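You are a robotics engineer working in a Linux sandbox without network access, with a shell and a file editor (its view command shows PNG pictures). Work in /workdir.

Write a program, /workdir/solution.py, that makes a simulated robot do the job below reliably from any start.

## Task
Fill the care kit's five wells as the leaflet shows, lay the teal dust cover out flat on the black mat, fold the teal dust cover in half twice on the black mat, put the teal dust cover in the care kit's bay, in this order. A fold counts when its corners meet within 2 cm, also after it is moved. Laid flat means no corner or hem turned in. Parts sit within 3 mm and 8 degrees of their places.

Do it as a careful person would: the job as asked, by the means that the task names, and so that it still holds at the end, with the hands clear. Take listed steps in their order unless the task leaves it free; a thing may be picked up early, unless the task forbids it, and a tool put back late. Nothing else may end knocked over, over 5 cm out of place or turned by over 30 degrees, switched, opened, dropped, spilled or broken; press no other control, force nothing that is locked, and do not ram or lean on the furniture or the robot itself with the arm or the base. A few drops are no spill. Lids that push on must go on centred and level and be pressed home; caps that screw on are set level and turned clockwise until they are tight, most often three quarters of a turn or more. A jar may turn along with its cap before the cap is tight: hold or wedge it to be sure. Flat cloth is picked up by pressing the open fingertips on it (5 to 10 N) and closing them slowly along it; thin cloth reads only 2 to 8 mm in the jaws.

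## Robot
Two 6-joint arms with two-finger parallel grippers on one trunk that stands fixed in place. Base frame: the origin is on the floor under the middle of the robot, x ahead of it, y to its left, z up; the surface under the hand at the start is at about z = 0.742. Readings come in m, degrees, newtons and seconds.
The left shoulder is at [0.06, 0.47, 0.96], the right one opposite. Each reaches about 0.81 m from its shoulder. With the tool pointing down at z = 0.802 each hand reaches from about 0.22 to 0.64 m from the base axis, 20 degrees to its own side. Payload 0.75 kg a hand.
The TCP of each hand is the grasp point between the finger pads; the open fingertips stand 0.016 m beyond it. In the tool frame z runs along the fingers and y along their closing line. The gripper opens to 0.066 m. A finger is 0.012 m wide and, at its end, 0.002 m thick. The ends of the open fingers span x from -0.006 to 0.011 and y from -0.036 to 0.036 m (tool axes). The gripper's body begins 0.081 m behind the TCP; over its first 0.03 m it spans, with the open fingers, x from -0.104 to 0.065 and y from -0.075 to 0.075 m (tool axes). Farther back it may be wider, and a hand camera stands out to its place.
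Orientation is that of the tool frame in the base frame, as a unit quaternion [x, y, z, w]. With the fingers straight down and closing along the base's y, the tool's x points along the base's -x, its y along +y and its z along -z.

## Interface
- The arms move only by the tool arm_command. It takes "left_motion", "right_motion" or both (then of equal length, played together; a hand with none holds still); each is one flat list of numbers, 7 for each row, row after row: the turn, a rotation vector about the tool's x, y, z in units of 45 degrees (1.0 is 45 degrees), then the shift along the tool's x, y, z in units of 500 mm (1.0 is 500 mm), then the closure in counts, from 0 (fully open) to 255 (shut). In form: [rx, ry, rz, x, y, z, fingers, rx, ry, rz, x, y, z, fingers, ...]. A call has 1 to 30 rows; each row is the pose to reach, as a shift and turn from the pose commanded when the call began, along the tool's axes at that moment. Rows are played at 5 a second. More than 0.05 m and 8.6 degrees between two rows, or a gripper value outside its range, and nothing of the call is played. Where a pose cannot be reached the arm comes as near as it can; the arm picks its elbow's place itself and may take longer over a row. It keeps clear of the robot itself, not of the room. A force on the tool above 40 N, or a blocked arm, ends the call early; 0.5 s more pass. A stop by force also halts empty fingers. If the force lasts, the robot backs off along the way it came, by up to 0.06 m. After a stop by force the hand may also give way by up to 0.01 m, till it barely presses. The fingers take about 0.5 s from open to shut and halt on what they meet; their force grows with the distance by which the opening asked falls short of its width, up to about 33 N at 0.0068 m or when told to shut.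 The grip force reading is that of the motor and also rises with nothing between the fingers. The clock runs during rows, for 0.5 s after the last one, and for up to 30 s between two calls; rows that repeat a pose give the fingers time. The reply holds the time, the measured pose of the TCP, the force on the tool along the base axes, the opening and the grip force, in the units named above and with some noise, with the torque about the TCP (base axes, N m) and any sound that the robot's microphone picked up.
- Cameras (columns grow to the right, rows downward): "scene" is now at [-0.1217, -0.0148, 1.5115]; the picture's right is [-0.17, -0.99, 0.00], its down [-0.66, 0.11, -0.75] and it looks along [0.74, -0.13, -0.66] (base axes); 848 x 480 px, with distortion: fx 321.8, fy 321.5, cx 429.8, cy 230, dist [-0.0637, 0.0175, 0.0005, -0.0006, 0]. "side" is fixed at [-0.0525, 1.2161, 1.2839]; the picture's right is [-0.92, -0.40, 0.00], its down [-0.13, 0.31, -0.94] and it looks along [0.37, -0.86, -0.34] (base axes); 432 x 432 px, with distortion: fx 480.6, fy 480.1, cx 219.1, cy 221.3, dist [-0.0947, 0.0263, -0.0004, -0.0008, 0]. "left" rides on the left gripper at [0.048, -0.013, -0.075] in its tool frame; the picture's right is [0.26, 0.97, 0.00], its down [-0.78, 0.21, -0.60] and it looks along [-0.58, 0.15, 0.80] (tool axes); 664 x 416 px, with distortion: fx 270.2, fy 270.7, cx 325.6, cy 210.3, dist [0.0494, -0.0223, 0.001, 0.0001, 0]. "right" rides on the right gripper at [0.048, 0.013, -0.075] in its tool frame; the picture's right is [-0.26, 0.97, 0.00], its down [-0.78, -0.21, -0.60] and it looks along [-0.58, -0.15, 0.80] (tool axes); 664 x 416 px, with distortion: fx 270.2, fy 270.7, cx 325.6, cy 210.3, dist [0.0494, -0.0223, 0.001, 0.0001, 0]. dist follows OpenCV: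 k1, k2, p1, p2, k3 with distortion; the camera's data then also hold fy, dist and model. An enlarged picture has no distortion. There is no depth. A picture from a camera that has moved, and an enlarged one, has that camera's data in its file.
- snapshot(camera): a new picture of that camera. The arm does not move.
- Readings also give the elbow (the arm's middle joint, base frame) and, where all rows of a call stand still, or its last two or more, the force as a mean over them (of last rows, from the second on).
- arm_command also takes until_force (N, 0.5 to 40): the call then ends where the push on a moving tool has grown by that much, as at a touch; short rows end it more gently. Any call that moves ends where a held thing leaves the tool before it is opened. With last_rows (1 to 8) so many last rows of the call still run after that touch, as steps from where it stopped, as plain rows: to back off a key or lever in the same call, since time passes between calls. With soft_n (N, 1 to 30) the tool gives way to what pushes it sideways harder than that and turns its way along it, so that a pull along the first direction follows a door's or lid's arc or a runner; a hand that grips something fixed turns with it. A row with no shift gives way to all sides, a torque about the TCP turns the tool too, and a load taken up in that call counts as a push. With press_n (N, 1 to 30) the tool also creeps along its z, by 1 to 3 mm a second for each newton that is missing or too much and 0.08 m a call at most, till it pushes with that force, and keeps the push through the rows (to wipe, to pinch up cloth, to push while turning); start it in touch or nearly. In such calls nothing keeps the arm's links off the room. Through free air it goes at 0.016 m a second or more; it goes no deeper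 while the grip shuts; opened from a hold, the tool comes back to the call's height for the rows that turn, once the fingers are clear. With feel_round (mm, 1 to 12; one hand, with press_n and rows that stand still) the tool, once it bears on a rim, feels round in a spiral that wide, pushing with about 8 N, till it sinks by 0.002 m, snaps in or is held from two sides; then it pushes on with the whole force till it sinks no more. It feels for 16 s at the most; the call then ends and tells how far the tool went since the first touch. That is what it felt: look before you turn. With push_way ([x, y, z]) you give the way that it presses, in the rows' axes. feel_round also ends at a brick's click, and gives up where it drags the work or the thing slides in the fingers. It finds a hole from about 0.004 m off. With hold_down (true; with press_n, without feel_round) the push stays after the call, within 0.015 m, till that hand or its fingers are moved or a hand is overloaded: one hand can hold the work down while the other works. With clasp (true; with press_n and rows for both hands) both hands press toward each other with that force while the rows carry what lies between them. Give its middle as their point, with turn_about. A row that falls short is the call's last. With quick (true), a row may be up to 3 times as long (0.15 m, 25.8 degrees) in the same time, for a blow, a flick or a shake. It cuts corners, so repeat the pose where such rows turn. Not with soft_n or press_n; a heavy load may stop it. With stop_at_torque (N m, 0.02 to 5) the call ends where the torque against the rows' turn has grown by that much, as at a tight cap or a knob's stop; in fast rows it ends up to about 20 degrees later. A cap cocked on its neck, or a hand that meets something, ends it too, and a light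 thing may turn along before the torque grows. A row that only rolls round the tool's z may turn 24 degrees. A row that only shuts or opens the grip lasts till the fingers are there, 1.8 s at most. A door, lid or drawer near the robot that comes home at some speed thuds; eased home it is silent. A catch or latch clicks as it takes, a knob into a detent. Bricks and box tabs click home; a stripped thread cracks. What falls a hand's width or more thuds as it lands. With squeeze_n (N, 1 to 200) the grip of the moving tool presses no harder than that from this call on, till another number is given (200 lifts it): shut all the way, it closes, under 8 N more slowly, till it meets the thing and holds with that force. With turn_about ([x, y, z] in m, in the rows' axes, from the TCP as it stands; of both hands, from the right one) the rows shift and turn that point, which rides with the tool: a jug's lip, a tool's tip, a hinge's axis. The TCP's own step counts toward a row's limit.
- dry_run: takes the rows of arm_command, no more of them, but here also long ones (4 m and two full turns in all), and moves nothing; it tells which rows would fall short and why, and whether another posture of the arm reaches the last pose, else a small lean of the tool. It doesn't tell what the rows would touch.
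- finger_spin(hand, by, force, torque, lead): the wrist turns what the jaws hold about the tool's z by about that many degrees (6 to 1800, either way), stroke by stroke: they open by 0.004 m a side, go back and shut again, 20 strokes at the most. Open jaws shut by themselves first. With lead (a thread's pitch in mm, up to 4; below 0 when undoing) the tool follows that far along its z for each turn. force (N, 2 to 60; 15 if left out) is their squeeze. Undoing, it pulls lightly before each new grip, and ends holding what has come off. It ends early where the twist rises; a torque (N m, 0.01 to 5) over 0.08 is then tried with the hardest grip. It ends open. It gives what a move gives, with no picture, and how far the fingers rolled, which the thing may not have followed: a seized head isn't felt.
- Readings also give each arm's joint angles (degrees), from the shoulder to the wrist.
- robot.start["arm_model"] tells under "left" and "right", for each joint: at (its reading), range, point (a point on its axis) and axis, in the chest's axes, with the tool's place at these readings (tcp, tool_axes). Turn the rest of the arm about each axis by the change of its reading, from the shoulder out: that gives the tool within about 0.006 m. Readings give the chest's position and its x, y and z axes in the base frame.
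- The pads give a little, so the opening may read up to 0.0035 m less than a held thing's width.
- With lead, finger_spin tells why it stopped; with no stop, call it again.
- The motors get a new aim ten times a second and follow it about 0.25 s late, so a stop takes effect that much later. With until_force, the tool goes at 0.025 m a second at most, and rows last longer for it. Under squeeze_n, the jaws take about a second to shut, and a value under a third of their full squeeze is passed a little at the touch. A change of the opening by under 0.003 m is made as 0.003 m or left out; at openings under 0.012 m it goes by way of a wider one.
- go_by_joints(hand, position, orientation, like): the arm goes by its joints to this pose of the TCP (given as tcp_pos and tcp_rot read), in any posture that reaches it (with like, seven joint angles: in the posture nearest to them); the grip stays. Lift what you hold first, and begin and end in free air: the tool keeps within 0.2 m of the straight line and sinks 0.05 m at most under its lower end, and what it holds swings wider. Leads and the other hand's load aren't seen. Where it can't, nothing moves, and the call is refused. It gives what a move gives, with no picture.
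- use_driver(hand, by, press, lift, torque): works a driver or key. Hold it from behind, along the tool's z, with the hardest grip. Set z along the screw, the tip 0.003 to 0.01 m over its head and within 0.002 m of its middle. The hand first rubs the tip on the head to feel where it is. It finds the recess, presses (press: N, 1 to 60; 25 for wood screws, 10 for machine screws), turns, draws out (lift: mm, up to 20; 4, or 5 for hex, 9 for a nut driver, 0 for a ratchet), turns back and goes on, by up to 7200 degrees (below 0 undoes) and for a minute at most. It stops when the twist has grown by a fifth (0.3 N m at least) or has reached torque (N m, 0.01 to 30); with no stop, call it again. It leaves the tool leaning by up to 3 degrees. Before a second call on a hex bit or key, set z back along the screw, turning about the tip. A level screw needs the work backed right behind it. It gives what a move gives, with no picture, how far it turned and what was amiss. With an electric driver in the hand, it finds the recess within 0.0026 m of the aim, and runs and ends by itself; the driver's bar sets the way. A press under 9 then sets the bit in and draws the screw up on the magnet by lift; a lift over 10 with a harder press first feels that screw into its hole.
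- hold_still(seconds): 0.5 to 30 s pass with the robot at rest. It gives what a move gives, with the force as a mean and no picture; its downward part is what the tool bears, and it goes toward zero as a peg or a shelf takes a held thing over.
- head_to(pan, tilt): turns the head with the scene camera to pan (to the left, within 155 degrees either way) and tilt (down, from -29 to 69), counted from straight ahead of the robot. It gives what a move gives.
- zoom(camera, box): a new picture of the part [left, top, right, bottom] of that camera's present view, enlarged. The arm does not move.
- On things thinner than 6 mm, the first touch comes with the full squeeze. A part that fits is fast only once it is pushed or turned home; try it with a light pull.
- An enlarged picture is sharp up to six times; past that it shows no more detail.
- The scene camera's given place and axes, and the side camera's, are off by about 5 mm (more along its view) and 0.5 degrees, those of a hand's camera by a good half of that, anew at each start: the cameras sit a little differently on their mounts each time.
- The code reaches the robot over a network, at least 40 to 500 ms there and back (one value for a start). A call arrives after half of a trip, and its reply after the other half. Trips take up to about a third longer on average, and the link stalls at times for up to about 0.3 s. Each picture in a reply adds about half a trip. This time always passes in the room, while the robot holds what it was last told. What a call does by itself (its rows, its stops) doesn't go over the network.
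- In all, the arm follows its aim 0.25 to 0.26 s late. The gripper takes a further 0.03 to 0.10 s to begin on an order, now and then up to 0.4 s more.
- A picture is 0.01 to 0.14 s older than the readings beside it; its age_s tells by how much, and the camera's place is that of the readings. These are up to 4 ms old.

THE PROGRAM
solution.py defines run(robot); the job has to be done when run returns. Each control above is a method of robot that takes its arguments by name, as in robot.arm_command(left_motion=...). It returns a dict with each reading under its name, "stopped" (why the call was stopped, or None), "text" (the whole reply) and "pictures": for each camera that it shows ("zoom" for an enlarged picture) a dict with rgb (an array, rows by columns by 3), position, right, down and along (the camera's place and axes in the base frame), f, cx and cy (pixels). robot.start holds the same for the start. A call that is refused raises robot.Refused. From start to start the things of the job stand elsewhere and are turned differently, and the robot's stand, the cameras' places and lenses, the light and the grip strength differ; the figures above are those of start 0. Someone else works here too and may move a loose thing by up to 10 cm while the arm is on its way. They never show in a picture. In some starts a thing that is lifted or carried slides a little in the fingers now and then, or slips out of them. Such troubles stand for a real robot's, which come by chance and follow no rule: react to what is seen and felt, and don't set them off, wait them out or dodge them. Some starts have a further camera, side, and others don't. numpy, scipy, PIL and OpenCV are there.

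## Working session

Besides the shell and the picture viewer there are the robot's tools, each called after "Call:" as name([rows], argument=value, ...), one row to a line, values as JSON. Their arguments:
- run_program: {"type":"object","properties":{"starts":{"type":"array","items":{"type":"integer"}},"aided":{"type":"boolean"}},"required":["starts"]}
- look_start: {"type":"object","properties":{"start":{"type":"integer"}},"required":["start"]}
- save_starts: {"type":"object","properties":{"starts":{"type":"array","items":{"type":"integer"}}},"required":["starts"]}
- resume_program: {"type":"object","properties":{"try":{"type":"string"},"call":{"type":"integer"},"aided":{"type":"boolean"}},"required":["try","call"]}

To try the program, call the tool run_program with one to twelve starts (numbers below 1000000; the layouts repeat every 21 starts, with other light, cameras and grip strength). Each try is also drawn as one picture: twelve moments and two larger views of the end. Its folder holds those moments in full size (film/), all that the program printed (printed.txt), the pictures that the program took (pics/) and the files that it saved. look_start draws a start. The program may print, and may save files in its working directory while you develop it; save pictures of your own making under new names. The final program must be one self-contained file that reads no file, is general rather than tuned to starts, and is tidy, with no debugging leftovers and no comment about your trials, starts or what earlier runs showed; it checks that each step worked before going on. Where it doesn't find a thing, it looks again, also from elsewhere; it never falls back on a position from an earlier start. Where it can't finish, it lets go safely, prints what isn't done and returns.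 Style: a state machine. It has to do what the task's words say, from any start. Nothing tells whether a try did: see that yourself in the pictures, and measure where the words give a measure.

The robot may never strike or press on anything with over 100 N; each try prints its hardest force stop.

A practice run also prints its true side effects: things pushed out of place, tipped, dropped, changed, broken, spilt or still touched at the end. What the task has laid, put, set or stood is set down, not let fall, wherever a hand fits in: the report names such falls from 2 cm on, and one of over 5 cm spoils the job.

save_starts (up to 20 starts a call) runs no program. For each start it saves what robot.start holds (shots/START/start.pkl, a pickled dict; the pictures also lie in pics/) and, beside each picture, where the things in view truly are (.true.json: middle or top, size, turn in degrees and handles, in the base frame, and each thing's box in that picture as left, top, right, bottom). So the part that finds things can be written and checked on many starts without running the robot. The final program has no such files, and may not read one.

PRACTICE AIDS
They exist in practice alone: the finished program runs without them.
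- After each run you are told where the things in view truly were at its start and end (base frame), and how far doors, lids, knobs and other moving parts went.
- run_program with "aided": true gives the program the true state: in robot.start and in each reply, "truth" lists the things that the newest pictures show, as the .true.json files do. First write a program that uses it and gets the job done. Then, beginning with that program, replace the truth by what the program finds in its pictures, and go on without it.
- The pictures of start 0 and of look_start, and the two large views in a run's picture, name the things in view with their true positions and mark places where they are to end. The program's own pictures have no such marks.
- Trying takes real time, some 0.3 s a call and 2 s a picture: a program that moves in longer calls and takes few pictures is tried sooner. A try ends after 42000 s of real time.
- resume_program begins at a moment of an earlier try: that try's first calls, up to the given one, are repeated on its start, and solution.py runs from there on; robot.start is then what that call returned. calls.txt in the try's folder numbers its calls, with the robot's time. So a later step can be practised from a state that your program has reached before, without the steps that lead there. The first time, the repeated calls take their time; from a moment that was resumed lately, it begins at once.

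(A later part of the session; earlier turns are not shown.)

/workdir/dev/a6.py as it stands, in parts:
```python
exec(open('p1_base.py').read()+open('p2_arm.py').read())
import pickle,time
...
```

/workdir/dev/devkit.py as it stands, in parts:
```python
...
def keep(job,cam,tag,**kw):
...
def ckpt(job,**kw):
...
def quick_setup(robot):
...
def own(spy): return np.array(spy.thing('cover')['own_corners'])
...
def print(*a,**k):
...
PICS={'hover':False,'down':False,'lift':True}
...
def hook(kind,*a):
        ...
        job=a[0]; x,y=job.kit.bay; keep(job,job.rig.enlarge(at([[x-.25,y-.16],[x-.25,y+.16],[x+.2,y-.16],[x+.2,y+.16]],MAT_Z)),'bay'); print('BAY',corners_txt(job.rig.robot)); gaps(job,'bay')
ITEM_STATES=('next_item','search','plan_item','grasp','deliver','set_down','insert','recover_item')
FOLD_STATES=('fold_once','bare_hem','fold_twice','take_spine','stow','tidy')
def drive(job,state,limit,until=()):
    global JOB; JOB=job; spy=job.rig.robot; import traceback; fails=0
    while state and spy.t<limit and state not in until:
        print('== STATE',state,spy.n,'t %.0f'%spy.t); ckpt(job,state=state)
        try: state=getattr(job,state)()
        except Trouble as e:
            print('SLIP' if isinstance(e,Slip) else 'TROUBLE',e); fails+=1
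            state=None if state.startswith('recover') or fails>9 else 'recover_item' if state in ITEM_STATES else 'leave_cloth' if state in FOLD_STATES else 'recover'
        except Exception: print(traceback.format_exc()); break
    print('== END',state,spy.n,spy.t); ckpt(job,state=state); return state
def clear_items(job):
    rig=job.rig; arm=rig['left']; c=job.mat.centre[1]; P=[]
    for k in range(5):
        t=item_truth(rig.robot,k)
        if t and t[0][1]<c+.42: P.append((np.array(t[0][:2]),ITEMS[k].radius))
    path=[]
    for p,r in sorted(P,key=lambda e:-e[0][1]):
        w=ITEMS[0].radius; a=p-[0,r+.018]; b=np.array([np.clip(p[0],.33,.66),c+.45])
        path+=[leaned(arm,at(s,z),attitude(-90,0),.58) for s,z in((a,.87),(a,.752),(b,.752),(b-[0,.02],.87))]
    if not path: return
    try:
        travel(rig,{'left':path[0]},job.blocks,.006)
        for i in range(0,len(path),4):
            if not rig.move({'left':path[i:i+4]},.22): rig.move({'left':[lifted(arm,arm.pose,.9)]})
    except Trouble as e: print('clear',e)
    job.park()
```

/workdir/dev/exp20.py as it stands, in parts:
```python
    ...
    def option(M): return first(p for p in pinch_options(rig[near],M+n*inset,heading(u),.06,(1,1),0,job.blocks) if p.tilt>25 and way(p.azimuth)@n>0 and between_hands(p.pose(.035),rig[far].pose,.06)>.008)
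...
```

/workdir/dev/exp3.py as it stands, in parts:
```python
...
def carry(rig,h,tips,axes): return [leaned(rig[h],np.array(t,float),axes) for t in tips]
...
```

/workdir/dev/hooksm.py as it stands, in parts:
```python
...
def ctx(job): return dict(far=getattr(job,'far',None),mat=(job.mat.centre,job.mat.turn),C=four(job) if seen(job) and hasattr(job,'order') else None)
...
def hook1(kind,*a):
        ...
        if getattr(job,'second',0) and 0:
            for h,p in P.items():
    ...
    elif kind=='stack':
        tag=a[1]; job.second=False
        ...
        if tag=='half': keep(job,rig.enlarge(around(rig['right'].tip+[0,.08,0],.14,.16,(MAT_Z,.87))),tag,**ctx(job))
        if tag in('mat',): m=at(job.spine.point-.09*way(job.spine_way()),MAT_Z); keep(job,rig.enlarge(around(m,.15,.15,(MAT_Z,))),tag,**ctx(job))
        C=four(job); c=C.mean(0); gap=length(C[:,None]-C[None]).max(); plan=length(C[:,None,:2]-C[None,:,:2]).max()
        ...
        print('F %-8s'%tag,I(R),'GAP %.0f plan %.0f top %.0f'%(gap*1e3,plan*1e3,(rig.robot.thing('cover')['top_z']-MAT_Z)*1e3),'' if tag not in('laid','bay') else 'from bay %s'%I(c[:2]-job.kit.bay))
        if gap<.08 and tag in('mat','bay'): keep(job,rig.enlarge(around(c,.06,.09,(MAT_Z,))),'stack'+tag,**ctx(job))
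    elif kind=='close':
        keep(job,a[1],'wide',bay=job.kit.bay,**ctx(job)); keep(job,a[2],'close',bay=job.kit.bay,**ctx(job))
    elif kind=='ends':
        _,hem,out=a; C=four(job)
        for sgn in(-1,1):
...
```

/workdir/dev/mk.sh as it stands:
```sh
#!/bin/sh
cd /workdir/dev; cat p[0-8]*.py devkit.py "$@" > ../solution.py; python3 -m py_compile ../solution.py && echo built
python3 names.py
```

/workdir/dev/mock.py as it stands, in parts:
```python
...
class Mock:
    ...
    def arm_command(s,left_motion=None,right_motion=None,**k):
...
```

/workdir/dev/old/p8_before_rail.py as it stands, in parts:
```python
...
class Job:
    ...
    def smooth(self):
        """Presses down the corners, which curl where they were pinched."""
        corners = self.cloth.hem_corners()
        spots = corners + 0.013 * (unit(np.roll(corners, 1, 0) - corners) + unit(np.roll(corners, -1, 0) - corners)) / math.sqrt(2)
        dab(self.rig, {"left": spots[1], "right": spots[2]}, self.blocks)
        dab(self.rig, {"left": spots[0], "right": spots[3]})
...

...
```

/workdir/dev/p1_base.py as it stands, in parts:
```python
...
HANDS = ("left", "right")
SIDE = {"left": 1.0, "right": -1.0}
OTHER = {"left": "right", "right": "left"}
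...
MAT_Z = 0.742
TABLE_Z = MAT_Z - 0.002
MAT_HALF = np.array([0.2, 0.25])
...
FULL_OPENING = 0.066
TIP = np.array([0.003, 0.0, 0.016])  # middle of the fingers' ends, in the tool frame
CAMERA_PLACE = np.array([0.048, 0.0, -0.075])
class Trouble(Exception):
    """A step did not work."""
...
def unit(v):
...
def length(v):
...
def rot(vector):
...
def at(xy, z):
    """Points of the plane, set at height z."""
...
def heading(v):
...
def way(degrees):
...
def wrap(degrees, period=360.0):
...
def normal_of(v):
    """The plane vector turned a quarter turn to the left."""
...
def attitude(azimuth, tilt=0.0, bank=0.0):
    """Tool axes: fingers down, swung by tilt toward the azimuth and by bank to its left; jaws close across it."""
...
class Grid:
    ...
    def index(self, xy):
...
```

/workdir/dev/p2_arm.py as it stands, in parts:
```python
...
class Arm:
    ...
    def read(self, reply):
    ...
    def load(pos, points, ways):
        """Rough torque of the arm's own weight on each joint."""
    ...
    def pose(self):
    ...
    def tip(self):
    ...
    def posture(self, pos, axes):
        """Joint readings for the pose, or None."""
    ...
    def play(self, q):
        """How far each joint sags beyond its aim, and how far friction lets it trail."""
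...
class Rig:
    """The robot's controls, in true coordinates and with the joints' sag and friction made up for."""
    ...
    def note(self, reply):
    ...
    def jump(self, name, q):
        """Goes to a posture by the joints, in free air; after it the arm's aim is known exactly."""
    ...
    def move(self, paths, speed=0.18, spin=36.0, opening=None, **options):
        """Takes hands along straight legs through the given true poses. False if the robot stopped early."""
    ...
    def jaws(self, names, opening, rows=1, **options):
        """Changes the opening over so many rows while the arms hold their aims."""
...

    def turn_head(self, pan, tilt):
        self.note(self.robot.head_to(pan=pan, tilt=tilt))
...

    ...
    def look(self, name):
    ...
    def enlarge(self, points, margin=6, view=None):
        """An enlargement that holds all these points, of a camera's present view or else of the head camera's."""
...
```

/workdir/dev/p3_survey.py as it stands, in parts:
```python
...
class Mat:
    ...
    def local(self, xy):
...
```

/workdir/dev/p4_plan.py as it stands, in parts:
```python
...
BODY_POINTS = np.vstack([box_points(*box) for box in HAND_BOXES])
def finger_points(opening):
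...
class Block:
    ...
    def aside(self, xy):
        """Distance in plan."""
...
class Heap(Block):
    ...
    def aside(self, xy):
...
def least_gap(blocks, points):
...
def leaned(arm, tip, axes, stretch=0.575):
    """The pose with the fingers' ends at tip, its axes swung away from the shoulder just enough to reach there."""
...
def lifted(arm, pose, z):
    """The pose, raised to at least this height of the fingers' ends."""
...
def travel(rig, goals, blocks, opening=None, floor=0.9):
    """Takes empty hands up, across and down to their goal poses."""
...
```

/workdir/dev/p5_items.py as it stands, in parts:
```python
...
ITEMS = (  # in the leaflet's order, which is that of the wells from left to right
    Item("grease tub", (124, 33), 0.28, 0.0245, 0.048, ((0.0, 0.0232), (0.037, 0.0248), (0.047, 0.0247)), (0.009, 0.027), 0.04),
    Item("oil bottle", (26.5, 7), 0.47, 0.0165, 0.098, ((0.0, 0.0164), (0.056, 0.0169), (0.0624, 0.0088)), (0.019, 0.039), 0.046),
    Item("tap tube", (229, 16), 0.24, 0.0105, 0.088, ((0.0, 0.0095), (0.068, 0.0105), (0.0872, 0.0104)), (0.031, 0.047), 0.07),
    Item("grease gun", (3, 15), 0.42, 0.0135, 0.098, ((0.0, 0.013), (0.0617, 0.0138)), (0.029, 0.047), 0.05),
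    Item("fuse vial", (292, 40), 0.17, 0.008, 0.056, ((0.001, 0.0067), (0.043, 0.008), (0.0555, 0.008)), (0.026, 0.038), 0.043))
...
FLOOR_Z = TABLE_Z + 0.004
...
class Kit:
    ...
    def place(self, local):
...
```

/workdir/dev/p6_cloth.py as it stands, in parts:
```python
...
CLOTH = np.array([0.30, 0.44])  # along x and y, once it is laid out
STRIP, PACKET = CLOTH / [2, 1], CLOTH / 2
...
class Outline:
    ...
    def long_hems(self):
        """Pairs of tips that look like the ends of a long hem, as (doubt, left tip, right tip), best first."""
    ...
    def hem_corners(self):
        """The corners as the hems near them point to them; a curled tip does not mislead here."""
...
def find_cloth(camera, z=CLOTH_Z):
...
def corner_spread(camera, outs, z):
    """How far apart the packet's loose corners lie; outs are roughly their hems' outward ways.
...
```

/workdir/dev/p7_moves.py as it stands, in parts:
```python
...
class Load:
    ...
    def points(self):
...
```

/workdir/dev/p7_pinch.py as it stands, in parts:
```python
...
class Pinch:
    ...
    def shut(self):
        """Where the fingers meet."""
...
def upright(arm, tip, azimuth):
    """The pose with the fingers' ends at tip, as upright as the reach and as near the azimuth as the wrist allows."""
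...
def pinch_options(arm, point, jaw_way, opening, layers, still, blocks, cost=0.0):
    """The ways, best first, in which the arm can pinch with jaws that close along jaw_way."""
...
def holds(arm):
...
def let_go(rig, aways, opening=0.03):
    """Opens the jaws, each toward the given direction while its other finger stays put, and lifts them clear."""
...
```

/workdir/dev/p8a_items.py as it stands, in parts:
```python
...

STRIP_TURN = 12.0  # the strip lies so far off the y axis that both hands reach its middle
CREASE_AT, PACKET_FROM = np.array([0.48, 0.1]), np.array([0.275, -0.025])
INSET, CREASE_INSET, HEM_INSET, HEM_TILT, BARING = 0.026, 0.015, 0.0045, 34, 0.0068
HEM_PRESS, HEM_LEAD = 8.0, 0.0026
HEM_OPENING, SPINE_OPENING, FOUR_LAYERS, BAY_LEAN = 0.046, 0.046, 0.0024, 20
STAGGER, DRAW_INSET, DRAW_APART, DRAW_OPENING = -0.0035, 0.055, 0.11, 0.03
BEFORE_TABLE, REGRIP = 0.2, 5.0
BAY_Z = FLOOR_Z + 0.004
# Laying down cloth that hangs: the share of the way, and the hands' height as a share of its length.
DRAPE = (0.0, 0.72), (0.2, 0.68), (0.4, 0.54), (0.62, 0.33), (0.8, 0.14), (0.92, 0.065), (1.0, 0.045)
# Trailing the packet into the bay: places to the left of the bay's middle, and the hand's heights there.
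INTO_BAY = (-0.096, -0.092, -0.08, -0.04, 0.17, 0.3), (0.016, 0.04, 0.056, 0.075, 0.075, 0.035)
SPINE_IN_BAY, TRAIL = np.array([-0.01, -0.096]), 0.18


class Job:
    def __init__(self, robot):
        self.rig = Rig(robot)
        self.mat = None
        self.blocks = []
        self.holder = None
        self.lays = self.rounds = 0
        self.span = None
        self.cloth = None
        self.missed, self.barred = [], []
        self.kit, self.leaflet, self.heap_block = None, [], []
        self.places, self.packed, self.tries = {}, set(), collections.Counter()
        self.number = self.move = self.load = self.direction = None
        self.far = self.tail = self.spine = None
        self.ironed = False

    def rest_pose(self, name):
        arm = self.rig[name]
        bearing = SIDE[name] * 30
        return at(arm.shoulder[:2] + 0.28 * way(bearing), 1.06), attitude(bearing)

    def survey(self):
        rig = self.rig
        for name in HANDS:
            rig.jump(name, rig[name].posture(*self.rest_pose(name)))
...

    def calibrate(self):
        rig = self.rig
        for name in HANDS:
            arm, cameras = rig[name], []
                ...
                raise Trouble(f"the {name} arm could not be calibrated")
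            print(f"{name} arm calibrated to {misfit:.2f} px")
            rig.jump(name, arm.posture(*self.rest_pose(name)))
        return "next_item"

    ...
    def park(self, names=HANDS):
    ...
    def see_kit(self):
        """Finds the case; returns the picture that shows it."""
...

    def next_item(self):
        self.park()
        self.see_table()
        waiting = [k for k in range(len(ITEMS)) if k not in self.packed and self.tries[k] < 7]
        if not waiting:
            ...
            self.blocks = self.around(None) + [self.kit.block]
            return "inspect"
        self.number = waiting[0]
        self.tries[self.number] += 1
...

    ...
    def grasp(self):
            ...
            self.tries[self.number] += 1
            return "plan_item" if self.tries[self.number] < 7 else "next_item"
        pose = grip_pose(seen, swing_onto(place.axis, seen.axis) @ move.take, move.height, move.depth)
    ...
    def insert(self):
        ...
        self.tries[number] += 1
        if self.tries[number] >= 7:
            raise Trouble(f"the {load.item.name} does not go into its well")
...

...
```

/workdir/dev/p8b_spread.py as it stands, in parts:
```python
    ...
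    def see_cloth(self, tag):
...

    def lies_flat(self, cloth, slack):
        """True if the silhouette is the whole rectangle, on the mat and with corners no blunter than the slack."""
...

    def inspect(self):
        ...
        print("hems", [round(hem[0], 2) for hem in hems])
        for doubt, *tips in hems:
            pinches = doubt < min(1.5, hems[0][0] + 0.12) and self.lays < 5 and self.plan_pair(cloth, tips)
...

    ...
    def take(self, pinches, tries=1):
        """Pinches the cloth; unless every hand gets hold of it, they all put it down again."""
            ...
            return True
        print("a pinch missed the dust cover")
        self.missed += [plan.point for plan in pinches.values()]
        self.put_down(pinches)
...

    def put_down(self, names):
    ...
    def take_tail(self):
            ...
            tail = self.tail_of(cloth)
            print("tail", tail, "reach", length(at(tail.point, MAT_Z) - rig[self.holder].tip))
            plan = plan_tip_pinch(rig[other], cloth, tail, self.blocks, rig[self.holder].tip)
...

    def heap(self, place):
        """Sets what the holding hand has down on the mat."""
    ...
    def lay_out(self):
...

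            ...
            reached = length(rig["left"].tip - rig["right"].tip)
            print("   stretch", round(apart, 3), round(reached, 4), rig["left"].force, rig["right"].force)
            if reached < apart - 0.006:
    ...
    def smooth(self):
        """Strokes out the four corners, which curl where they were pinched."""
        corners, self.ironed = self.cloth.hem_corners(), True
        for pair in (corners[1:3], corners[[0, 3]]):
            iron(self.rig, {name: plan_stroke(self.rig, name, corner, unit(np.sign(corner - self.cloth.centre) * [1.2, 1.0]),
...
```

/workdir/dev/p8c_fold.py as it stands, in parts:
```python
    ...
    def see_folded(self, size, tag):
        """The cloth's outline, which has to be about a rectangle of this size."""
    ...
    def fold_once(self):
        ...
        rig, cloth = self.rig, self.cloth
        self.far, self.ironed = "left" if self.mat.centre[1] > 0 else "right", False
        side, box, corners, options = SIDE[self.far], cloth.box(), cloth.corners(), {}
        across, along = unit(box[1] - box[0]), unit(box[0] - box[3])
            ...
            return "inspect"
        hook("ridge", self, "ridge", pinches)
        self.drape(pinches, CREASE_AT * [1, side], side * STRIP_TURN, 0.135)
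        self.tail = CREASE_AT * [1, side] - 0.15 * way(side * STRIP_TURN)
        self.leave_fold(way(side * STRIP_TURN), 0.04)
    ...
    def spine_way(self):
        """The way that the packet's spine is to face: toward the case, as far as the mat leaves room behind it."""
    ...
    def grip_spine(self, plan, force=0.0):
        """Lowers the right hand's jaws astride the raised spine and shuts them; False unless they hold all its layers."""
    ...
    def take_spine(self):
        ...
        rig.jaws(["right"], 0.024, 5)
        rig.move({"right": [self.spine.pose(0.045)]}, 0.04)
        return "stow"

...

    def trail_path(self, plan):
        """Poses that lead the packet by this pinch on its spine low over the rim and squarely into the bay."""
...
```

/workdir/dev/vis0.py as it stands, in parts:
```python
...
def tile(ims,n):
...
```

```bash
cd /workdir/dev; python3 - <<'E'
import re
s=open('p8a_items.py').read()
a=s.index("STRIP_TURN = 12.0"); b=s.index("    def rest_pose(")
s=s[:a]+'''STRIP_TURN = 12.0  # the strip lies so far off the y axis that both hands reach its middle
CREASE_AT, PACKET_FROM = np.array([0.48, 0.1]), np.array([0.275, -0.025])  # where the folds are laid, within both hands' reach
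INSET, CREASE_INSET, HEM_INSET = 0.026, 0.015, 0.0045  # of the pinches, from the cloth's edge
STAGGER, BARING = -0.0035, 0.0068  # the first fold is off the middle, so that a band of the lower hem lies bare
DRAW_INSET, DRAW_APART, DRAW_OPENING = 0.055, 0.11, 0.03
HEM_TILT, HEM_PRESS, HEM_LEAD, HEM_OPENING = 34, 8.0, 0.0026, 0.046
SPINE_OPENING, SPINE_PRESS, FOUR_LAYERS = 0.046, 5.0, 0.0024
BEFORE_TABLE = 0.2
# Laying down cloth that hangs: the share of the way, and the hands' height as a share of its length.
DRAPE = (0.0, 0.72), (0.2, 0.68), (0.4, 0.54), (0.62, 0.33), (0.8, 0.14), (0.92, 0.065), (1.0, 0.045)
# Trailing the packet into the bay: places to the left of the bay's middle, and the hand's heights there.
INTO_BAY = (-0.096, -0.085, -0.06, 0.16, 0.22), (0.016, 0.04, 0.06, 0.06, 0.025)
SPINE_IN_BAY, TRAIL, BAY_LEAN = np.array([-0.01, -0.096]), 0.18, 20
OFF_MIDDLE = 0.03  # the packet is trailed from so far toward its closed side; that keeps its top layer from creeping
PACKET_Z, BAY_Z, BAY_HALF = MAT_Z + 0.004, FLOOR_Z + 0.004, np.array([0.149, 0.114])
CORNERS_MEET = 0.0165  # as seen, with a margin for what does not show
MOST_FOLDINGS, MOST_SPREADINGS, MOST_ITEM_TRIES = 7, 45, 7


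class Job:
    """What is known of the table, and one method for each state of the job; each returns the next state."""

    def __init__(self, robot):
        self.rig = Rig(robot)
        self.mat = self.kit = None
        self.blocks, self.leaflet, self.heap_block = [], [], []
        self.places, self.packed, self.tries, self.barred = {}, set(), collections.Counter(), []
        self.number = self.move = self.load = None
        self.cloth = self.holder = self.direction = self.span = None
        self.missed = []
        self.lays = self.ironed = self.spreadings = self.foldings = 0
        self.far = self.tail = self.spine = None
        self.flat = self.folded = self.stowed = False

'''+s[b:]
s=s.replace("self.tries[k] < 7]","self.tries[k] < MOST_ITEM_TRIES]").replace("self.tries[self.number] < 7 else","self.tries[self.number] < MOST_ITEM_TRIES else").replace("self.tries[number] >= 7:","self.tries[number] >= MOST_ITEM_TRIES:")
s=s.replace('''            return "inspect"
        self.number = waiting[0]''','''            return "report" if self.stowed else "inspect"
        self.number = waiting[0]''')
s=s.replace('''    def next_item(self):
''','''    def next_item(self):
        """Checks all five wells, and turns to the first container that is not in its own."""
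''')
s=s.replace('''    def survey(self):
''','''    def survey(self):
        """Finds the mat, and from it how the head camera truly sits."""
''').replace('''    def calibrate(self):
''','''    def calibrate(self):
        """Fits each arm's model to its hand camera's pictures of the mat."""
''').replace('''            print(f"{name} arm calibrated to {misfit:.2f} px")\n''','''            hook("note", name, "calibrated", misfit)\n''')
open('p8a_items.py','w').write(s)

s=open('p8b_spread.py').read()
a=s.index("    def lies_flat("); b=s.index("        for doubt, *tips in hems:")
s=s[:a]+'''    def bluntness(self, cloth, slack):
        """By how much the bluntest corner falls short; endless unless the whole rectangle shows and lies on the mat."""
        if cloth.area < 0.975 * CLOTH.prod():
            return math.inf
        corners, tips = cloth.hem_corners(), cloth.corners()
        sides = length(corners - np.roll(corners, -1, 0)) - np.tile(CLOTH, 2)
        blunt = ((corners - tips) * unit(corners - cloth.centre)).sum(1)
        hook("note", "flat?", round(cloth.area / CLOTH.prod(), 3), sides.round(3), blunt.round(3), self.mat.local(tips).round(3).tolist())
        whole = sides.min() > -0.025 - slack and (abs(self.mat.local(tips)) < MAT_HALF + slack).all()
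        return blunt.max() if whole else math.inf

    def inspect(self):
        """Decides from the cloth's silhouette whether it is to be spread, smoothed or folded."""
        self.holder = None
        self.park()
        cloth = self.see_cloth("inspect")
        blunt = self.bluntness(cloth, 0.003 * bool(self.ironed))
        self.flat = self.ironed > 0 and blunt < 0.012
        if self.flat:
            return "fold_once"
        if blunt < 0.022 and self.ironed < 2:
            return "smooth"
        self.ironed = 0
        self.spreadings += 1
        if self.spreadings > MOST_SPREADINGS:
            return "report"
        hems = cloth.long_hems()
        hook("note", "hems", [round(hem[0], 2) for hem in hems])
'''+s[b:]
s=s.replace('''print("tail", tail,''','''hook("note", "tail", tail,''').replace('''print("   stretch",''','''hook("note", "stretch",''')
s=s.replace('''        corners, self.ironed = self.cloth.hem_corners(), True
''','''        corners = self.cloth.hem_corners()
        self.ironed += 1
''')
s=s.replace('''        print("a pinch missed the dust cover")\n''','''        hook("note", "a pinch missed the dust cover")\n''')
open('p8b_spread.py','w').write(s)

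s=open('p8c_fold.py').read()
s=s.replace('''        self.far, self.ironed = "left" if self.mat.centre[1] > 0 else "right", False
''','''        self.far, self.ironed = "left" if self.mat.centre[1] > 0 else "right", 0
''').replace('''        hook("ridge", self, "ridge", pinches)
''','''        hook("ridge", self, "ridge", pinches)
        self.foldings += 1
''').replace('''        rig.move({"right": [self.spine.pose(0.045)]}, 0.04)
        return "stow"''','''        rig.move({"right": [self.spine.pose(0.045)]}, 0.04)
        return "check_fold"''')
a=s.index("    def trail_path(")
s=s[:a]+'''    def see_corners(self, cloth, outs, z, view=None):
        """How far apart the packet's loose corners lie, from an enlargement of them."""
        self.tail = cloth.points[np.argmax(cloth.points @ outs.sum(0))]
        camera = self.rig.enlarge(at([self.tail + [a, b] @ outs for a in (-0.09, 0.03) for b in (-0.09, 0.03)], z), 0, view)
        spread = corner_spread(camera, outs, z)
        hook("close", self, view, camera, spread)
        return spread

    def check_fold(self):
        """Checks that the packet's corners meet; if they do not, it is to be opened and folded anew."""
        toward = way(self.spine_way())
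        cloth = self.see_folded(PACKET, "packet")
        hook("stack", self, "mat")
        self.folded = self.see_corners(cloth, np.array([-toward, -SIDE[self.far] * normal_of(toward)]), PACKET_Z) < CORNERS_MEET
        return "stow" if self.folded or self.foldings >= MOST_FOLDINGS else "unfold"

    def trail_path(self, plan):
        """Poses that lead the packet by this pinch on its spine low over the rim and squarely into the bay."""
        side, start, shares, paths = SIDE[self.far], plan.shut(), np.linspace(0, 1, 25)[:, None], []
        crab = side * math.degrees(math.atan2(OFF_MIDDLE, PACKET[1] / 2))
        end, out = self.kit.bay + SPINE_IN_BAY + [side * OFF_MIDDLE, 0.0], way(self.spine_way() + crab)
        for swerve in np.arange(-0.1, 0.25, 0.01):
            knots = start, start + 0.09 * out, end + [swerve, 0.5 * (start[1] - end[1])], end
            spots = sum(math.comb(3, k) * shares ** k * (1 - shares) ** (3 - k) * knot for k, knot in enumerate(knots))
            tail, turns = start - TRAIL * out, []
            for spot in spots:
                tail = spot - TRAIL * unit(spot - tail)
                turns.append(wrap(heading(spot - tail) - heading(out)))
            paths.append((abs(wrap(self.spine_way() + turns[-1] + 95)), swerve, spots, turns))
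        *_, spots, turns = min(paths)
        hook("note", "swerve", *_)
        turns = np.array(turns) * wrap(-90 - self.spine_way()) / turns[-1]
        heights = np.minimum(np.interp(spots[:, 1] - self.kit.bay[1], *INTO_BAY), 0.02 + 0.8 * length(spots - start))
        return [leaned(self.rig["right"], at(spot, MAT_Z + height),
                       rot([math.radians(BAY_LEAN) * max(0.0, 2 * share - 1), 0, 0])
                       @ attitude(plan.azimuth + turn, plan.tilt * max(0.0, 1 - 2 * share)), 0.58)
                for spot, height, turn, share in zip(spots, heights, turns, shares[:, 0])]

    def stow(self):
        """The right hand takes the packet by its spine and trails it into the bay, so that the corners stay stacked."""
        rig, plan, toward = self.rig, self.spine, way(self.spine_way())
        self.see_kit()
        plan.point = plan.point - 0.002 * toward + OFF_MIDDLE * SIDE[self.far] * normal_of(toward)
        travel(rig, {"right": plan.pose(0.045)}, self.blocks, plan.opening)
        for opening in (0.056, 0.06, 0.064):
            plan.opening = opening
            if self.grip_spine(plan, SPINE_PRESS):
                break
            rig.jaws(["right"], 0.024, 5)
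        else:
            raise Trouble("the fingers do not get hold of the whole packet")
        hook("stack", self, "regripped")
        carry(rig, {"right": self.trail_path(plan)}, 0.08)
        hook("stack", self, "laid")
        let_go(rig, {"right": np.array([0.0, 1.0])}, 0.02)
        return "check_stowed"

    def check_stowed(self):
        """Checks that the packet lies within the bay and, from straight above them, that its corners still meet."""
        rig, outs, axes = self.rig, np.array([[0.0, 1.0], [-SIDE[self.far], 0.0]]), attitude(-90)
        self.park()
        hook("bay", self)
        hook("stack", self, "bay")
        cloth = find_cloth(self.see_kit(), BAY_Z)
        within = cloth is not None and (abs((cloth.points - self.kit.bay) @ self.kit.axes.T) < BAY_HALF + 0.012).all()
        eye = at(self.kit.bay + [-0.02, 0.125] + 0.105 * outs[1], MAT_Z + 0.2)
        travel(rig, {"right": leaned(rig["right"], eye + axes @ (TIP - CAMERA_PLACE), axes, 0.585)}, self.blocks, 0.0)
        view = rig.look("right")
        cloth = find_cloth(view, BAY_Z)
        if cloth is None:
            raise Trouble("the dust cover is not in the bay")
        self.folded = self.see_corners(cloth, outs, BAY_Z, view) < CORNERS_MEET
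        hook("note", "within", within, (self.tail - self.kit.bay).round(3))
        self.stowed = within and (self.folded or self.foldings >= MOST_FOLDINGS)
        return "next_item" if self.stowed else "unfold"

    def unfold(self):
        """Pinches the top layer of the folded cloth near its loose corners, so that it falls open when lifted."""
        self.park()
        cloth, options, self.folded = self.see_cloth("unfold"), [], False
        blocks = [block for block in self.blocks if block.aside(cloth.centre) > 0]
        for corner, name, jaw_way in itertools.product(cloth.corners(), HANDS, range(0, 180, 30)):
            spot = corner + 0.06 * unit(cloth.centre - corner)
            for plan in itertools.islice(pinch_options(self.rig[name], spot, jaw_way, 0.05, (3, 3), 0, blocks), 1):
                missed = sum(length(point - spot) < 0.03 for point in self.missed)
                options.append((0.3 * plan.cost + missed + (0 if self.tail is None else 20 * length(spot - self.tail)), name, plan))
        if not options:
            raise Trouble("no hand can pinch the dust cover where it lies")
        _, name, plan = min(options, key=lambda option: option[0])
        if not self.take({name: plan}, 2):
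            raise Trouble("the fingers missed the dust cover")
        self.holder = name
        carry(self.rig, {name: [upright(self.rig[name], at(plan.point, 1.05), plan.azimuth)]}, 0.15)
        return "trail"

    # ------------------------------------------------------------ recovering and ending

    def leave_cloth(self):
        """After a fold that has gone wrong: lets go of the cloth if it lies on the table, to open it again."""
        if any(holds(arm) and arm.tip[2] > MAT_Z + 0.05 for arm in self.rig.arms.values()):
            return "recover_cloth"
        self.put_down(HANDS)
        return "unfold"

    def recover_cloth(self):
        """After a slip: trails what one hand still holds, or else looks afresh."""
        held = [name for name in HANDS if holds(self.rig[name])]
        if not held:
            self.put_down(HANDS)
            return "inspect"
        self.holder = held[0] if len(held) == 1 else self.far or held[0]
        let_go(self.rig, {OTHER[self.holder]: np.zeros(2)})
        self.park([OTHER[self.holder]])
        return "trail"

    def return_cloth(self):
        """Where the cloth cannot be trailed: sets it down on the mat."""
        if not holds(self.rig[self.holder]):
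            return "recover_cloth"
        self.heap(self.rig[self.holder].tip[:2])
        return "inspect"

    def free_hands(self):
        """The last resort: lowers whatever a hand holds straight down till it is borne, lets go and withdraws."""
        rig = self.rig
        for name in HANDS:
            if holds(rig[name]):
                rig.plumb(name, MAT_Z + 0.01 - rig[name].tip[2] if self.load is None else TABLE_Z - self.load.place.foot[2])
                rig.jaws([name], min(rig[name].opening + 0.02, FULL_OPENING), 5, squeeze_n=200)
            rig.plumb(name, 0.98 - rig[name].tip[2])
        self.load = None
        for name in HANDS:
            rig.jump(name, rig[name].posture(*self.rest_pose(name)))
        return "next_item"

    def give_up(self):
        self.free_hands()
        return "report"

    def report(self):
        """Prints what is not done."""
        undone = [f"the {item.name} is not in its well" for k, item in enumerate(ITEMS) if k not in self.packed]
        undone += ["the dust cover has not been laid out flat"] * (not self.flat)
        undone += ["the dust cover is not folded twice with its corners together"] * (not self.folded)
        undone += ["the dust cover is not in the bay"] * (not self.stowed)
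        print("Not done: " + "; ".join(undone) + "." if undone else "The care kit is packed.")
        return "end"


# The state that follows when one of these fails.
FALLBACKS = {
    **dict.fromkeys(("survey", "calibrate"), "survey"),
    **dict.fromkeys(("next_item", "search", "plan_item", "grasp", "deliver", "set_down", "insert"), "recover_item"),
    **dict.fromkeys(("inspect", "take_tail", "lay_out", "smooth"), "recover_cloth"),
    "trail": "return_cloth",
    **dict.fromkeys(("pick_up", "fold_once", "bare_hem", "fold_twice", "take_spine", "check_fold", "stow", "check_stowed",
                     "unfold"), "leave_cloth"),
    **dict.fromkeys(("recover_item", "recover_cloth", "return_cloth", "leave_cloth"), "free_hands"),
    **dict.fromkeys(("free_hands", "give_up"), "report"),
}
MOST_FAILURES = 12  # of any one state


def run(robot):
    job, state, failures = Job(robot), "survey", collections.Counter()
    while state != "end":
        try:
            state = getattr(job, state)()
        except (Trouble, robot.Refused, ValueError, IndexError) as trouble:  # the last two: a picture showed too little to fit
            print(f"{state}: {trouble}")
            failures[state] += 1
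            state = FALLBACKS[state] if failures[state] < MOST_FAILURES else "give_up"
'''
open('p8c_fold.py','w').write(s)

s=open('p2_arm.py').read()
s=s.replace('''    def turn_head(self''','''    def plumb(self, name, rise):
        """Moves a hand straight up or down by so much, as far as the arm reaches and till it meets something."""
        arm = self[name]
        rows = [np.r_[0, 0, 0, step * arm.read_axes[2] / 0.5, arm.grip] for step in np.linspace(0, rise, 21)[1:]]
        self.note(self.robot.arm_command(**{name + "_motion": np.ravel(rows).tolist()}, until_force=25))
        arm.aim, arm.adrift = arm.q - arm.play(arm.q)[0], True

    def turn_head(self''')
open('p2_arm.py','w').write(s)

s=open('devkit.py').read()
a=s.index("ITEM_STATES=("); b=s.index("def clear_items")
s=s[:a]+'''def drive(job,state,limit,until=()):
    global JOB; JOB=job; spy=job.rig.robot; import traceback; fails=collections.Counter()
    while state!='end' and state not in until and (spy.t<limit or state in('bare_hem','fold_twice','take_spine','check_fold','stow','check_stowed') or job.stowed):
        print('== STATE',state,spy.n,'t %.0f'%spy.t,time.strftime('%H:%M:%S')); ckpt(job,state=state)
        try: state=getattr(job,state)()
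        except (Trouble,spy.Refused,ValueError,IndexError) as e:
            print('F SLIP' if isinstance(e,Slip) else 'F TROUBLE',state,e); fails[state]+=1
            if not isinstance(e,Trouble): print(traceback.format_exc())
            state=FALLBACKS[state] if fails[state]<6 else 'give_up'
        except Exception: print('F CRASH',traceback.format_exc()); break
    print('== END',state,spy.n,spy.t); ckpt(job,state=state); return state
'''+s[b:]
open('devkit.py','w').write(s)
s=open('hooksm.py').read()
s=s.replace("""        keep(job,a[1],'wide',bay=job.kit.bay,**ctx(job)); keep(job,a[2],'close',bay=job.kit.bay,**ctx(job))""","""        if a[1]: keep(job,a[1],'wide',bay=job.kit.bay,**ctx(job))
        keep(job,a[2],'close' if a[1] else 'stackmat',bay=job.kit.bay,**ctx(job)); print('F seen %.0f'%(a[3]*1e3))""")
s=s.replace("if gap<.08 and tag in('mat','bay')","if gap<.08 and tag in('bay',)").replace("        if tag in('mat',): m=","        if 0: m=").replace("    elif kind=='ends':\n","    elif kind=='ends': pass\n    elif kind=='endsx':\n")
open('hooksm.py','w').write(s)
E
cat > exp64.py <<'E'
def run(robot):
    global JOB
    spy,job,rig=quick_setup(robot); JOB=job; PICS.clear()
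    drive(job,job.kw['state'] if robot.start['t']>0 else 'next_item',900)
E
./mk.sh hooksm.py exp64.py; python3 names.py x; cat mock52.py; grep -n "class Kit" -A26 p5_items.py; for d in ../runs/123_*; do echo $(stat -c '%w %y' $d/out.txt | cut -c12-19,47-55) $(tail -1 $d/out.txt|cut -c1-50); done
```

```text
built
undefined []
undefined []
unused ['LOG', 'TABLE_EDGE', 'box_points', 'clear_items', 'cover', 'dev_blocks', 'json', 'minimize', 'run', 'variant']
unused methods ['persistent_id', 'persistent_load']
from mock47 import *
exec(sys.argv[2],G)
import builtins
G['finger_lead']=lambda *a:np.array([.0026]); G['hem_band']=lambda cam,near,out:(near,.008); B=itertools.cycle([0,.008,.008]); Job.see_bare=lambda s,*a:dict.fromkeys(HANDS,next(B)); G['FOUR_LAYERS']=0
G['hook']=lambda *a: a[:2] in(('note','handover'),('note','swerve')) and builtins.print('  ',a[1:])
for n in eval(sys.argv[1]):
    m,job,c=real(n); print('=====',n,c,job.mat.centre); x,y=job.mat.centre
    job.cloth=find_cloth(top_camera(rect(x-.165,x+.135,y-.215,y+.225),c)); state='fold_once'
    def see(tag):
        s=SIDE[job.far]
        if tag=='strip': t=G['CREASE_AT']*[1,s]; e=way(180+s*G['STRIP_TURN']); n=normal_of(e)*.22; e=e*.148
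        else: t=G['PACKET_FROM']+[abs(way(job.spine_way()))@[.22,.075],.04*way(job.spine_way())[1]]; e=way(job.spine_way()+180)*.215; n=way(job.spine_way()+90)*.075; print('  packet on mat',abs(job.mat.local(np.array([t+n,t-n,t-n+e,t+n+e]))).max(0)-MAT_HALF)
        return find_cloth(top_camera(np.array([t+n,t-n,t-n+e,t+n+e]),c))
    job.see_cloth=see
    while state:
        try:
            k0=len(m.trace); s0=state; state=getattr(job,state)(); print('  ',s0,report(m,job,k0)); len(sys.argv)>3 and s0==sys.argv[3] and print([round(1e3*between_hands(*[job.rig[h].true_chain(r[h])[:2] for h in HANDS],0.)) for r in m.trace[k0::2]],[round(r['right'][4],2) for r in m.trace[k0::4]]); s0=='fold_twice' and print('   leans',[(job.rig[h].pose[1][:2,2]@np.c_[way(job.spine_way()),way(job.spine_way()+90)]*57).round() for h in HANDS])
        except Trouble as e: print('  ',s0,'TROUBLE',e); break
        except Exception: traceback.print_exc(limit=-4); break
153:class Kit:
154-    """The case, placed by the middle and the turn of its row of wells."""
155-
156-    def __init__(self, centre, turn):
157-        self.centre, self.turn = np.array(centre, float), turn
158-        self.axes = np.array([way(turn), way(turn + 90)])
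159-        self.bay = self.place([0.1865, 0.0])
160-        self.block = Block(self.place([0.1535, 0.0]), RIM_Z, half=(0.188, 0.12), turn=turn)
161-
162-    def place(self, local):
163-        return self.centre + np.asarray(local, float) @ self.axes
164-
165-    def seat(self, number, z=FLOOR_Z):
166-        return Place(at(self.place([0.0, WELLS[number]]), z), UP)
167-
168-    def edges(self, outer):
169-        """Points on the edges of the wells, or also on the insert's far edge and right end; and the way to the yellow."""
170-        points = [[0.0, along] + radius * COMPASS for along, radius in zip(WELLS, WELL_RADII)]
171-        ways = [COMPASS] * len(WELLS)
172-        if outer:
173-            points += [np.linspace(*ends, len(COMPASS)) for ends in (([0.0347, -0.108], [0.0347, 0.1]), ([-0.01, -0.1149], [0.03, -0.1149]))]
174-            ways += [np.tile(inward, (len(COMPASS), 1)) for inward in ([-1.0, 0.0], [0.0, 1.0])]
175-        return at(self.place(np.vstack(points)), WELL_Z), at(np.vstack(ways) @ self.axes, 0.0)
176-
177-
178-def find_kit(camera, on_table):
179-    """The kit, roughly, from the outline of its yellow insert; or None."""
11:30:58 09:09:44 == END None 209 506.4
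11:30:58 09:08:01 == END None 194 452.7
11:30:58 09:12:34 == END None 236 573.6
11:30:58 09:15:39 == END None 326 711.7
11:30:58 09:08:14 == END None 187 477.4
11:30:58 09:10:42 == END None 227 531.3
11:30:58 09:10:00 == END None 195 497.6
11:30:58 09:08:21 == END None 224 498.6
11:30:58 09:19:31 == END None 341 812.0
11:30:58 09:09:58 == END None 210 475.6
11:30:58 09:14:16 == END lay_out 253 627.7
11:30:58 09:08:25 == END None 188 463.9
```

```bash
cd /workdir/dev; python3 mock52.py "[0,1,2,4]" "Job.see_corners=lambda *a:0; Job.check_stowed=lambda s:None" | grep -v "^\[" | cut -c1-200
```

```text
===== 0 0.12 [0.4804 0.1259]
   fold_once t35 g33 b100 l str 0.468 q5 0.70 ln 3 r str 0.585 q5 0.89 ln 10
   bare_hem t56 g59 b70 l str 0.468 q5 0.80 ln 1 r str 0.581 q5 1.05 ln 12
   fold_twice t98 g22 b21 l str 0.583 q5 0.82 ln 24 r str 0.580 q5 0.14 ln 34
   leans [array([23., -3.]), array([ 0., 32.])]
   ('swerve', np.float64(0.02694127309604255), np.float64(0.049999999999999906))
   ('handover', 25, 53.017738927287695, 34)
   take_spine t125 g21 b24 l str 0.588 q5 0.79 ln 36 r str 0.498 q5 0.18 ln 35
  packet on mat [ 0.0019 -0.0153]
   check_fold t130 g113 b100 l str 0.408 q5 1.55 ln 0 r str 0.503 q5 0.54 ln 35
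   ('swerve', np.float64(0.05933868306360068), np.float64(0.00999999999999994))
   stow t154 g21 b100 l str 0.408 q5 1.55 ln 0 r str 0.578 q5 0.40 ln 35
   check_stowed t154 g142 b100 l str 0.408 q5 1.55 ln 0 r str 0.479 q5 1.06 ln 20
===== 1 0.07 [0.4834 0.0737]
   fold_once t35 g70 b100 l str 0.496 q5 0.73 ln 1 r str 0.587 q5 0.91 ln 12
   bare_hem t55 g59 b69 l str 0.473 q5 0.84 ln 1 r str 0.585 q5 1.09 ln 12
   fold_twice t97 g23 b17 l str 0.584 q5 0.87 ln 24 r str 0.584 q5 0.16 ln 34
   leans [array([23., -3.]), array([-0., 32.])]
   ('swerve', np.float64(0.23254515633436768), np.float64(0.00999999999999994))
   ('handover', 15, 53.01207537461829, 40)
   take_spine t125 g26 b20 l str 0.584 q5 0.83 ln 32 r str 0.490 q5 0.21 ln 41
  packet on mat [ 0.0045 -0.0675]
   check_fold t130 g104 b100 l str 0.412 q5 1.57 ln 0 r str 0.488 q5 0.43 ln 40
   ('swerve', np.float64(0.2915465147140708), np.float64(-0.03000000000000004))
   stow t154 g12 b100 l str 0.412 q5 1.57 ln 0 r str 0.577 q5 0.27 ln 40
   check_stowed t154 g142 b100 l str 0.412 q5 1.57 ln 0 r str 0.483 q5 1.12 ln 20
===== 2 -0.18 [ 0.4753 -0.1775]
   fold_once t36 g45 b100 l str 0.585 q5 0.48 ln 23 r str 0.457 q5 0.71 ln 4
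   bare_hem t56 g59 b69 l str 0.584 q5 1.06 ln 23 r str 0.471 q5 0.81 ln 1
   fold_twice t97 g23 b16 l str 0.583 q5 0.39 ln 34 r str 0.580 q5 1.06 ln 8
   leans [array([ -0., -32.]), array([-0.,  0.])]
   ('swerve', np.float64(2.3864738982804283), np.float64(0.23999999999999985))
   ('handover', 0, 264.7324922514411, -34)
   take_spine t127 g20 b26 l str 0.567 q5 0.89 ln 34 r str 0.583 q5 0.87 ln 35
  packet on mat [-0.0053 -0.0056]
   check_fold t132 g99 b100 l str 0.411 q5 1.52 ln 0 r str 0.573 q5 1.03 ln 35
   ('swerve', np.float64(2.8787016334947566), np.float64(0.23999999999999985))
   stow t160 g-8 b100 l str 0.411 q5 1.52 ln 0 r str 0.577 q5 0.70 ln 35
   check_stowed t160 g90 b100 l str 0.411 q5 1.52 ln 0 r str 0.490 q5 1.27 ln 20
===== 4 -0.08 [ 0.4824 -0.0839]
   fold_once t35 g54 b100 l str 0.586 q5 0.88 ln 10 r str 0.489 q5 0.70 ln 3
   bare_hem t55 g59 b70 l str 0.585 q5 1.05 ln 12 r str 0.467 q5 0.80 ln 1
   fold_twice t96 g23 b20 l str 0.584 q5 0.41 ln 36 r str 0.582 q5 1.05 ln 6
   leans [array([  3., -33.]), array([-0.,  0.])]
   ('swerve', np.float64(2.291750422402856), np.float64(0.23999999999999985))
   ('handover', 0, 255.3476038499386, -28)
   take_spine t126 g35 b23 l str 0.582 q5 1.01 ln 36 r str 0.576 q5 0.82 ln 29
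  packet on mat [ 0.0026 -0.0744]
   check_fold t131 g113 b100 l str 0.409 q5 1.55 ln 0 r str 0.571 q5 0.99 ln 29
   ('swerve', np.float64(3.3691480699343686), np.float64(0.23999999999999985))
   stow t157 g10 b100 l str 0.409 q5 1.55 ln 0 r str 0.576 q5 0.64 ln 29
   check_stowed t157 g90 b100 l str 0.409 q5 1.55 ln 0 r str 0.438 q5 1.09 ln 20
```

```bash
cd /workdir/dev; grep -n "def report" -A14 mock47.py mock4[05].py mock.py | head -30 | cut -c1-260; cat > /tmp/x.py <<'E'
Job.see_corners=lambda *a:0; Job.check_stowed=lambda s:None
_tp=Job.trail_path
def tp(s,plan):
    P=_tp(s,plan)
    import builtins
    builtins.print('  path',[(round((p[0]+p[1]@TIP)[0]*1e3),round(((p[0]+p[1]@TIP)[1]-s.kit.bay[1])*1e3),*min((round(1e3*least_gap([b],np.vstack([p[0]+BODY_POINTS@p[1].T,p[0]+finger_points(.01)@p[1].T]))),i) for i,b in enumerate(s.blocks) if b.top>.78)) for p in P[::2]])
    return P
Job.trail_path=tp
E
python3 mock52.py "[1,2,4]" "$(cat /tmp/x.py)" | grep  "path\|===\|stow " | cut -c1-330
```

```text
mock47.py:11:def report(m,job,k0):
mock47.py-12-    T=m.trace[k0:] or [m.q]; P=[{h:job.rig[h].true_chain(r[h])[:2] for h in HANDS} for r in T]
mock47.py-13-    g=min(hand_gap(p[h],.03,job.blocks[1:]) for p in P[::2] for h in HANDS); b=min(between_hands(*p.values(),0.) for p in P)
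mock47.py-14-    return 't%.0f g%.0f b%.0f '%(m.t,g*1e3,b*1e3)+' '.join('%s str %.3f q5 %.2f ln %.0f'%(h[0],max(job.rig[h].stretch(*p[h]) for p in P),min(abs(r[h][4]) for r in T),np.degrees(np.arccos(-max(p[h][1][2,2] for p in P)))) for h in HANDS)
mock47.py-15-if __name__=='__main__':
mock47.py-16-  exec(sys.argv[2],G)
mock47.py-17-  for n in eval(sys.argv[1]):
mock47.py-18-    m,job,c=real(n); print('=====',n,c,job.mat.centre); x,y=job.mat.centre
mock47.py-19-    job.cloth=find_cloth(top_camera(rect(x-.165,x+.135,y-.215,y+.225),c)); state=sys.argv[3] if len(sys.argv)>3 else 'fold_once'
mock47.py-20-    def see(tag):
mock47.py-21-        if tag=='inspect': return job.cloth
mock47.py-22-        t,e,n=job.tail,job.along,job.out; return find_cloth(top_camera(np.array([t,t-.22*e,t-.22*e-.15*n,t-.15*n]),c))
mock47.py-23-    job.see_cloth=see
mock47.py-24-    while state:
mock47.py-25-        try:
--
mock40.py:6:def report(m,job,k0,s0):
mock40.py-7-    T=m.trace[k0:] or [m.q]; P=[{h:m.A[h].chain(r[h])[:2] for h in HANDS} for r in T]
mock40.py-8-    g=min((hand_gap(p[h],.0,[b]),h+str(j),i) for i,p in enumerate(P) for h in HANDS for j,b in enumerate(job.blocks)); B=[between_hands(*p.values(),0.) for p in P]; b=min(B)
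mock40.py-9-    d=min((least_gap([DECK],p[h][0]+np.vstack([BODY_POINTS,finger_points(.02)])@p[h][1].T),h,i) for i,p in enumerate(P) for h in HANDS)
mock40.py-10-    print('  ',s0,'t%.0f gap %.3f %s %d'%(m.t,*g),'between %.0f at %d/%d deck %.3f %s %d'%(b*1e3,np.argmin(B),len(B),*d),*['%s dq4 %.2f q5 %.2f q6 %.2f q4 %.2f minstr %.2f'%(h,abs(np.diff([r[h][3] for r in T+T[-1:]])).max(),min(abs(r[h][4]) for r 
mock40.py-11-if __name__=='__main__':
mock40.py-12-  def hk(kind,*a):
mock40.py-13-    if kind=='laid': print('      laid',[(h,round(heading(a[0].rig[h].pose[1][:,2])),round(np.degrees(np.arcsin(-a[0].rig[h].pose[1][2,2])))) for h in HANDS])
mock40.py-14-  G['hook']=hk
mock40.py-15-  for roll in (30,60):
mock40.py-16-   G['ROLL']=roll
mock40.py-17-   for c in (.12,.07,-.08,-.18):
mock40.py-18-    for shape in 'LRN':
mock40.py-19-     m,job=make(0,c); y=c-.015*np.sign(c)+.005
===== 1 0.07 [0.4834 0.0737]
  path [(487, 282, 96, 1), (506, 271, 116, 1), (521, 256, 111, 6), (531, 236, 90, 6), (539, 211, 73, 6), (544, 183, 65, 6), (546, 152, 69, 6), (547, 117, 86, 6), (546, 79, 101, 6), (544, 38, 117, 6), (541, -5, 143, 2), (538, -49, 140, 4), (535, -96, 135, 4)]
  path [(500, 310, 123, 1), (518, 299, 124, 6), (530, 282, 103, 6), (537, 261, 85, 6), (540, 235, 69, 6), (540, 205, 61, 6), (538, 171, 66, 6), (535, 133, 90, 6), (531, 92, 105, 6), (529, 48, 120, 6), (528, 2, 130, 2), (530, -46, 133, 4), (535, -96, 135, 4)]
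   stow t154 g12 b100 l str 0.412 q5 1.57 ln 0 r str 0.577 q5 0.27 ln 40
===== 2 -0.18 [ 0.4753 -0.1775]
  path [(490, 547, 148, 6), (512, 534, 126, 6), (535, 511, 102, 6), (557, 479, 77, 6), (577, 438, 58, 6), (593, 390, 41, 6), (604, 334, 25, 6), (608, 273, 14, 6), (604, 207, 22, 6), (591, 136, 78, 6), (565, 61, 119, 2), (527, -16, 94, 4), (475, -96, 43, 4)]
  path [(481, 518, 157, 6), (504, 505, 135, 6), (527, 483, 110, 6), (550, 452, 85, 6), (571, 413, 60, 6), (588, 367, 37, 6), (600, 314, 24, 6), (605, 256, 16, 6), (602, 193, 34, 6), (589, 125, 83, 6), (565, 54, 117, 2), (527, -20, 94, 4), (475, -96, 43, 4)]
   stow t160 g-8 b100 l str 0.411 q5 1.52 ln 0 r str 0.577 q5 0.70 ln 35
===== 4 -0.08 [ 0.4824 -0.0839]
  path [(497, 443, 141, 6), (517, 428, 120, 6), (539, 406, 96, 6), (560, 377, 72, 6), (579, 343, 53, 6), (595, 303, 39, 6), (605, 258, 29, 6), (609, 208, 21, 6), (605, 153, 53, 6), (591, 95, 97, 6), (565, 34, 113, 2), (527, -30, 93, 4), (475, -96, 43, 4)]
  path [(483, 415, 155, 6), (504, 401, 133, 6), (526, 380, 108, 6), (548, 352, 83, 6), (569, 320, 59, 6), (586, 281, 37, 6), (598, 239, 25, 6), (604, 191, 32, 6), (601, 140, 60, 6), (588, 85, 104, 6), (564, 27, 111, 2), (527, -33, 93, 4), (475, -96, 43, 4)]
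   stow t157 g10 b100 l str 0.409 q5 1.55 ln 0 r str 0.576 q5 0.64 ln 29
```

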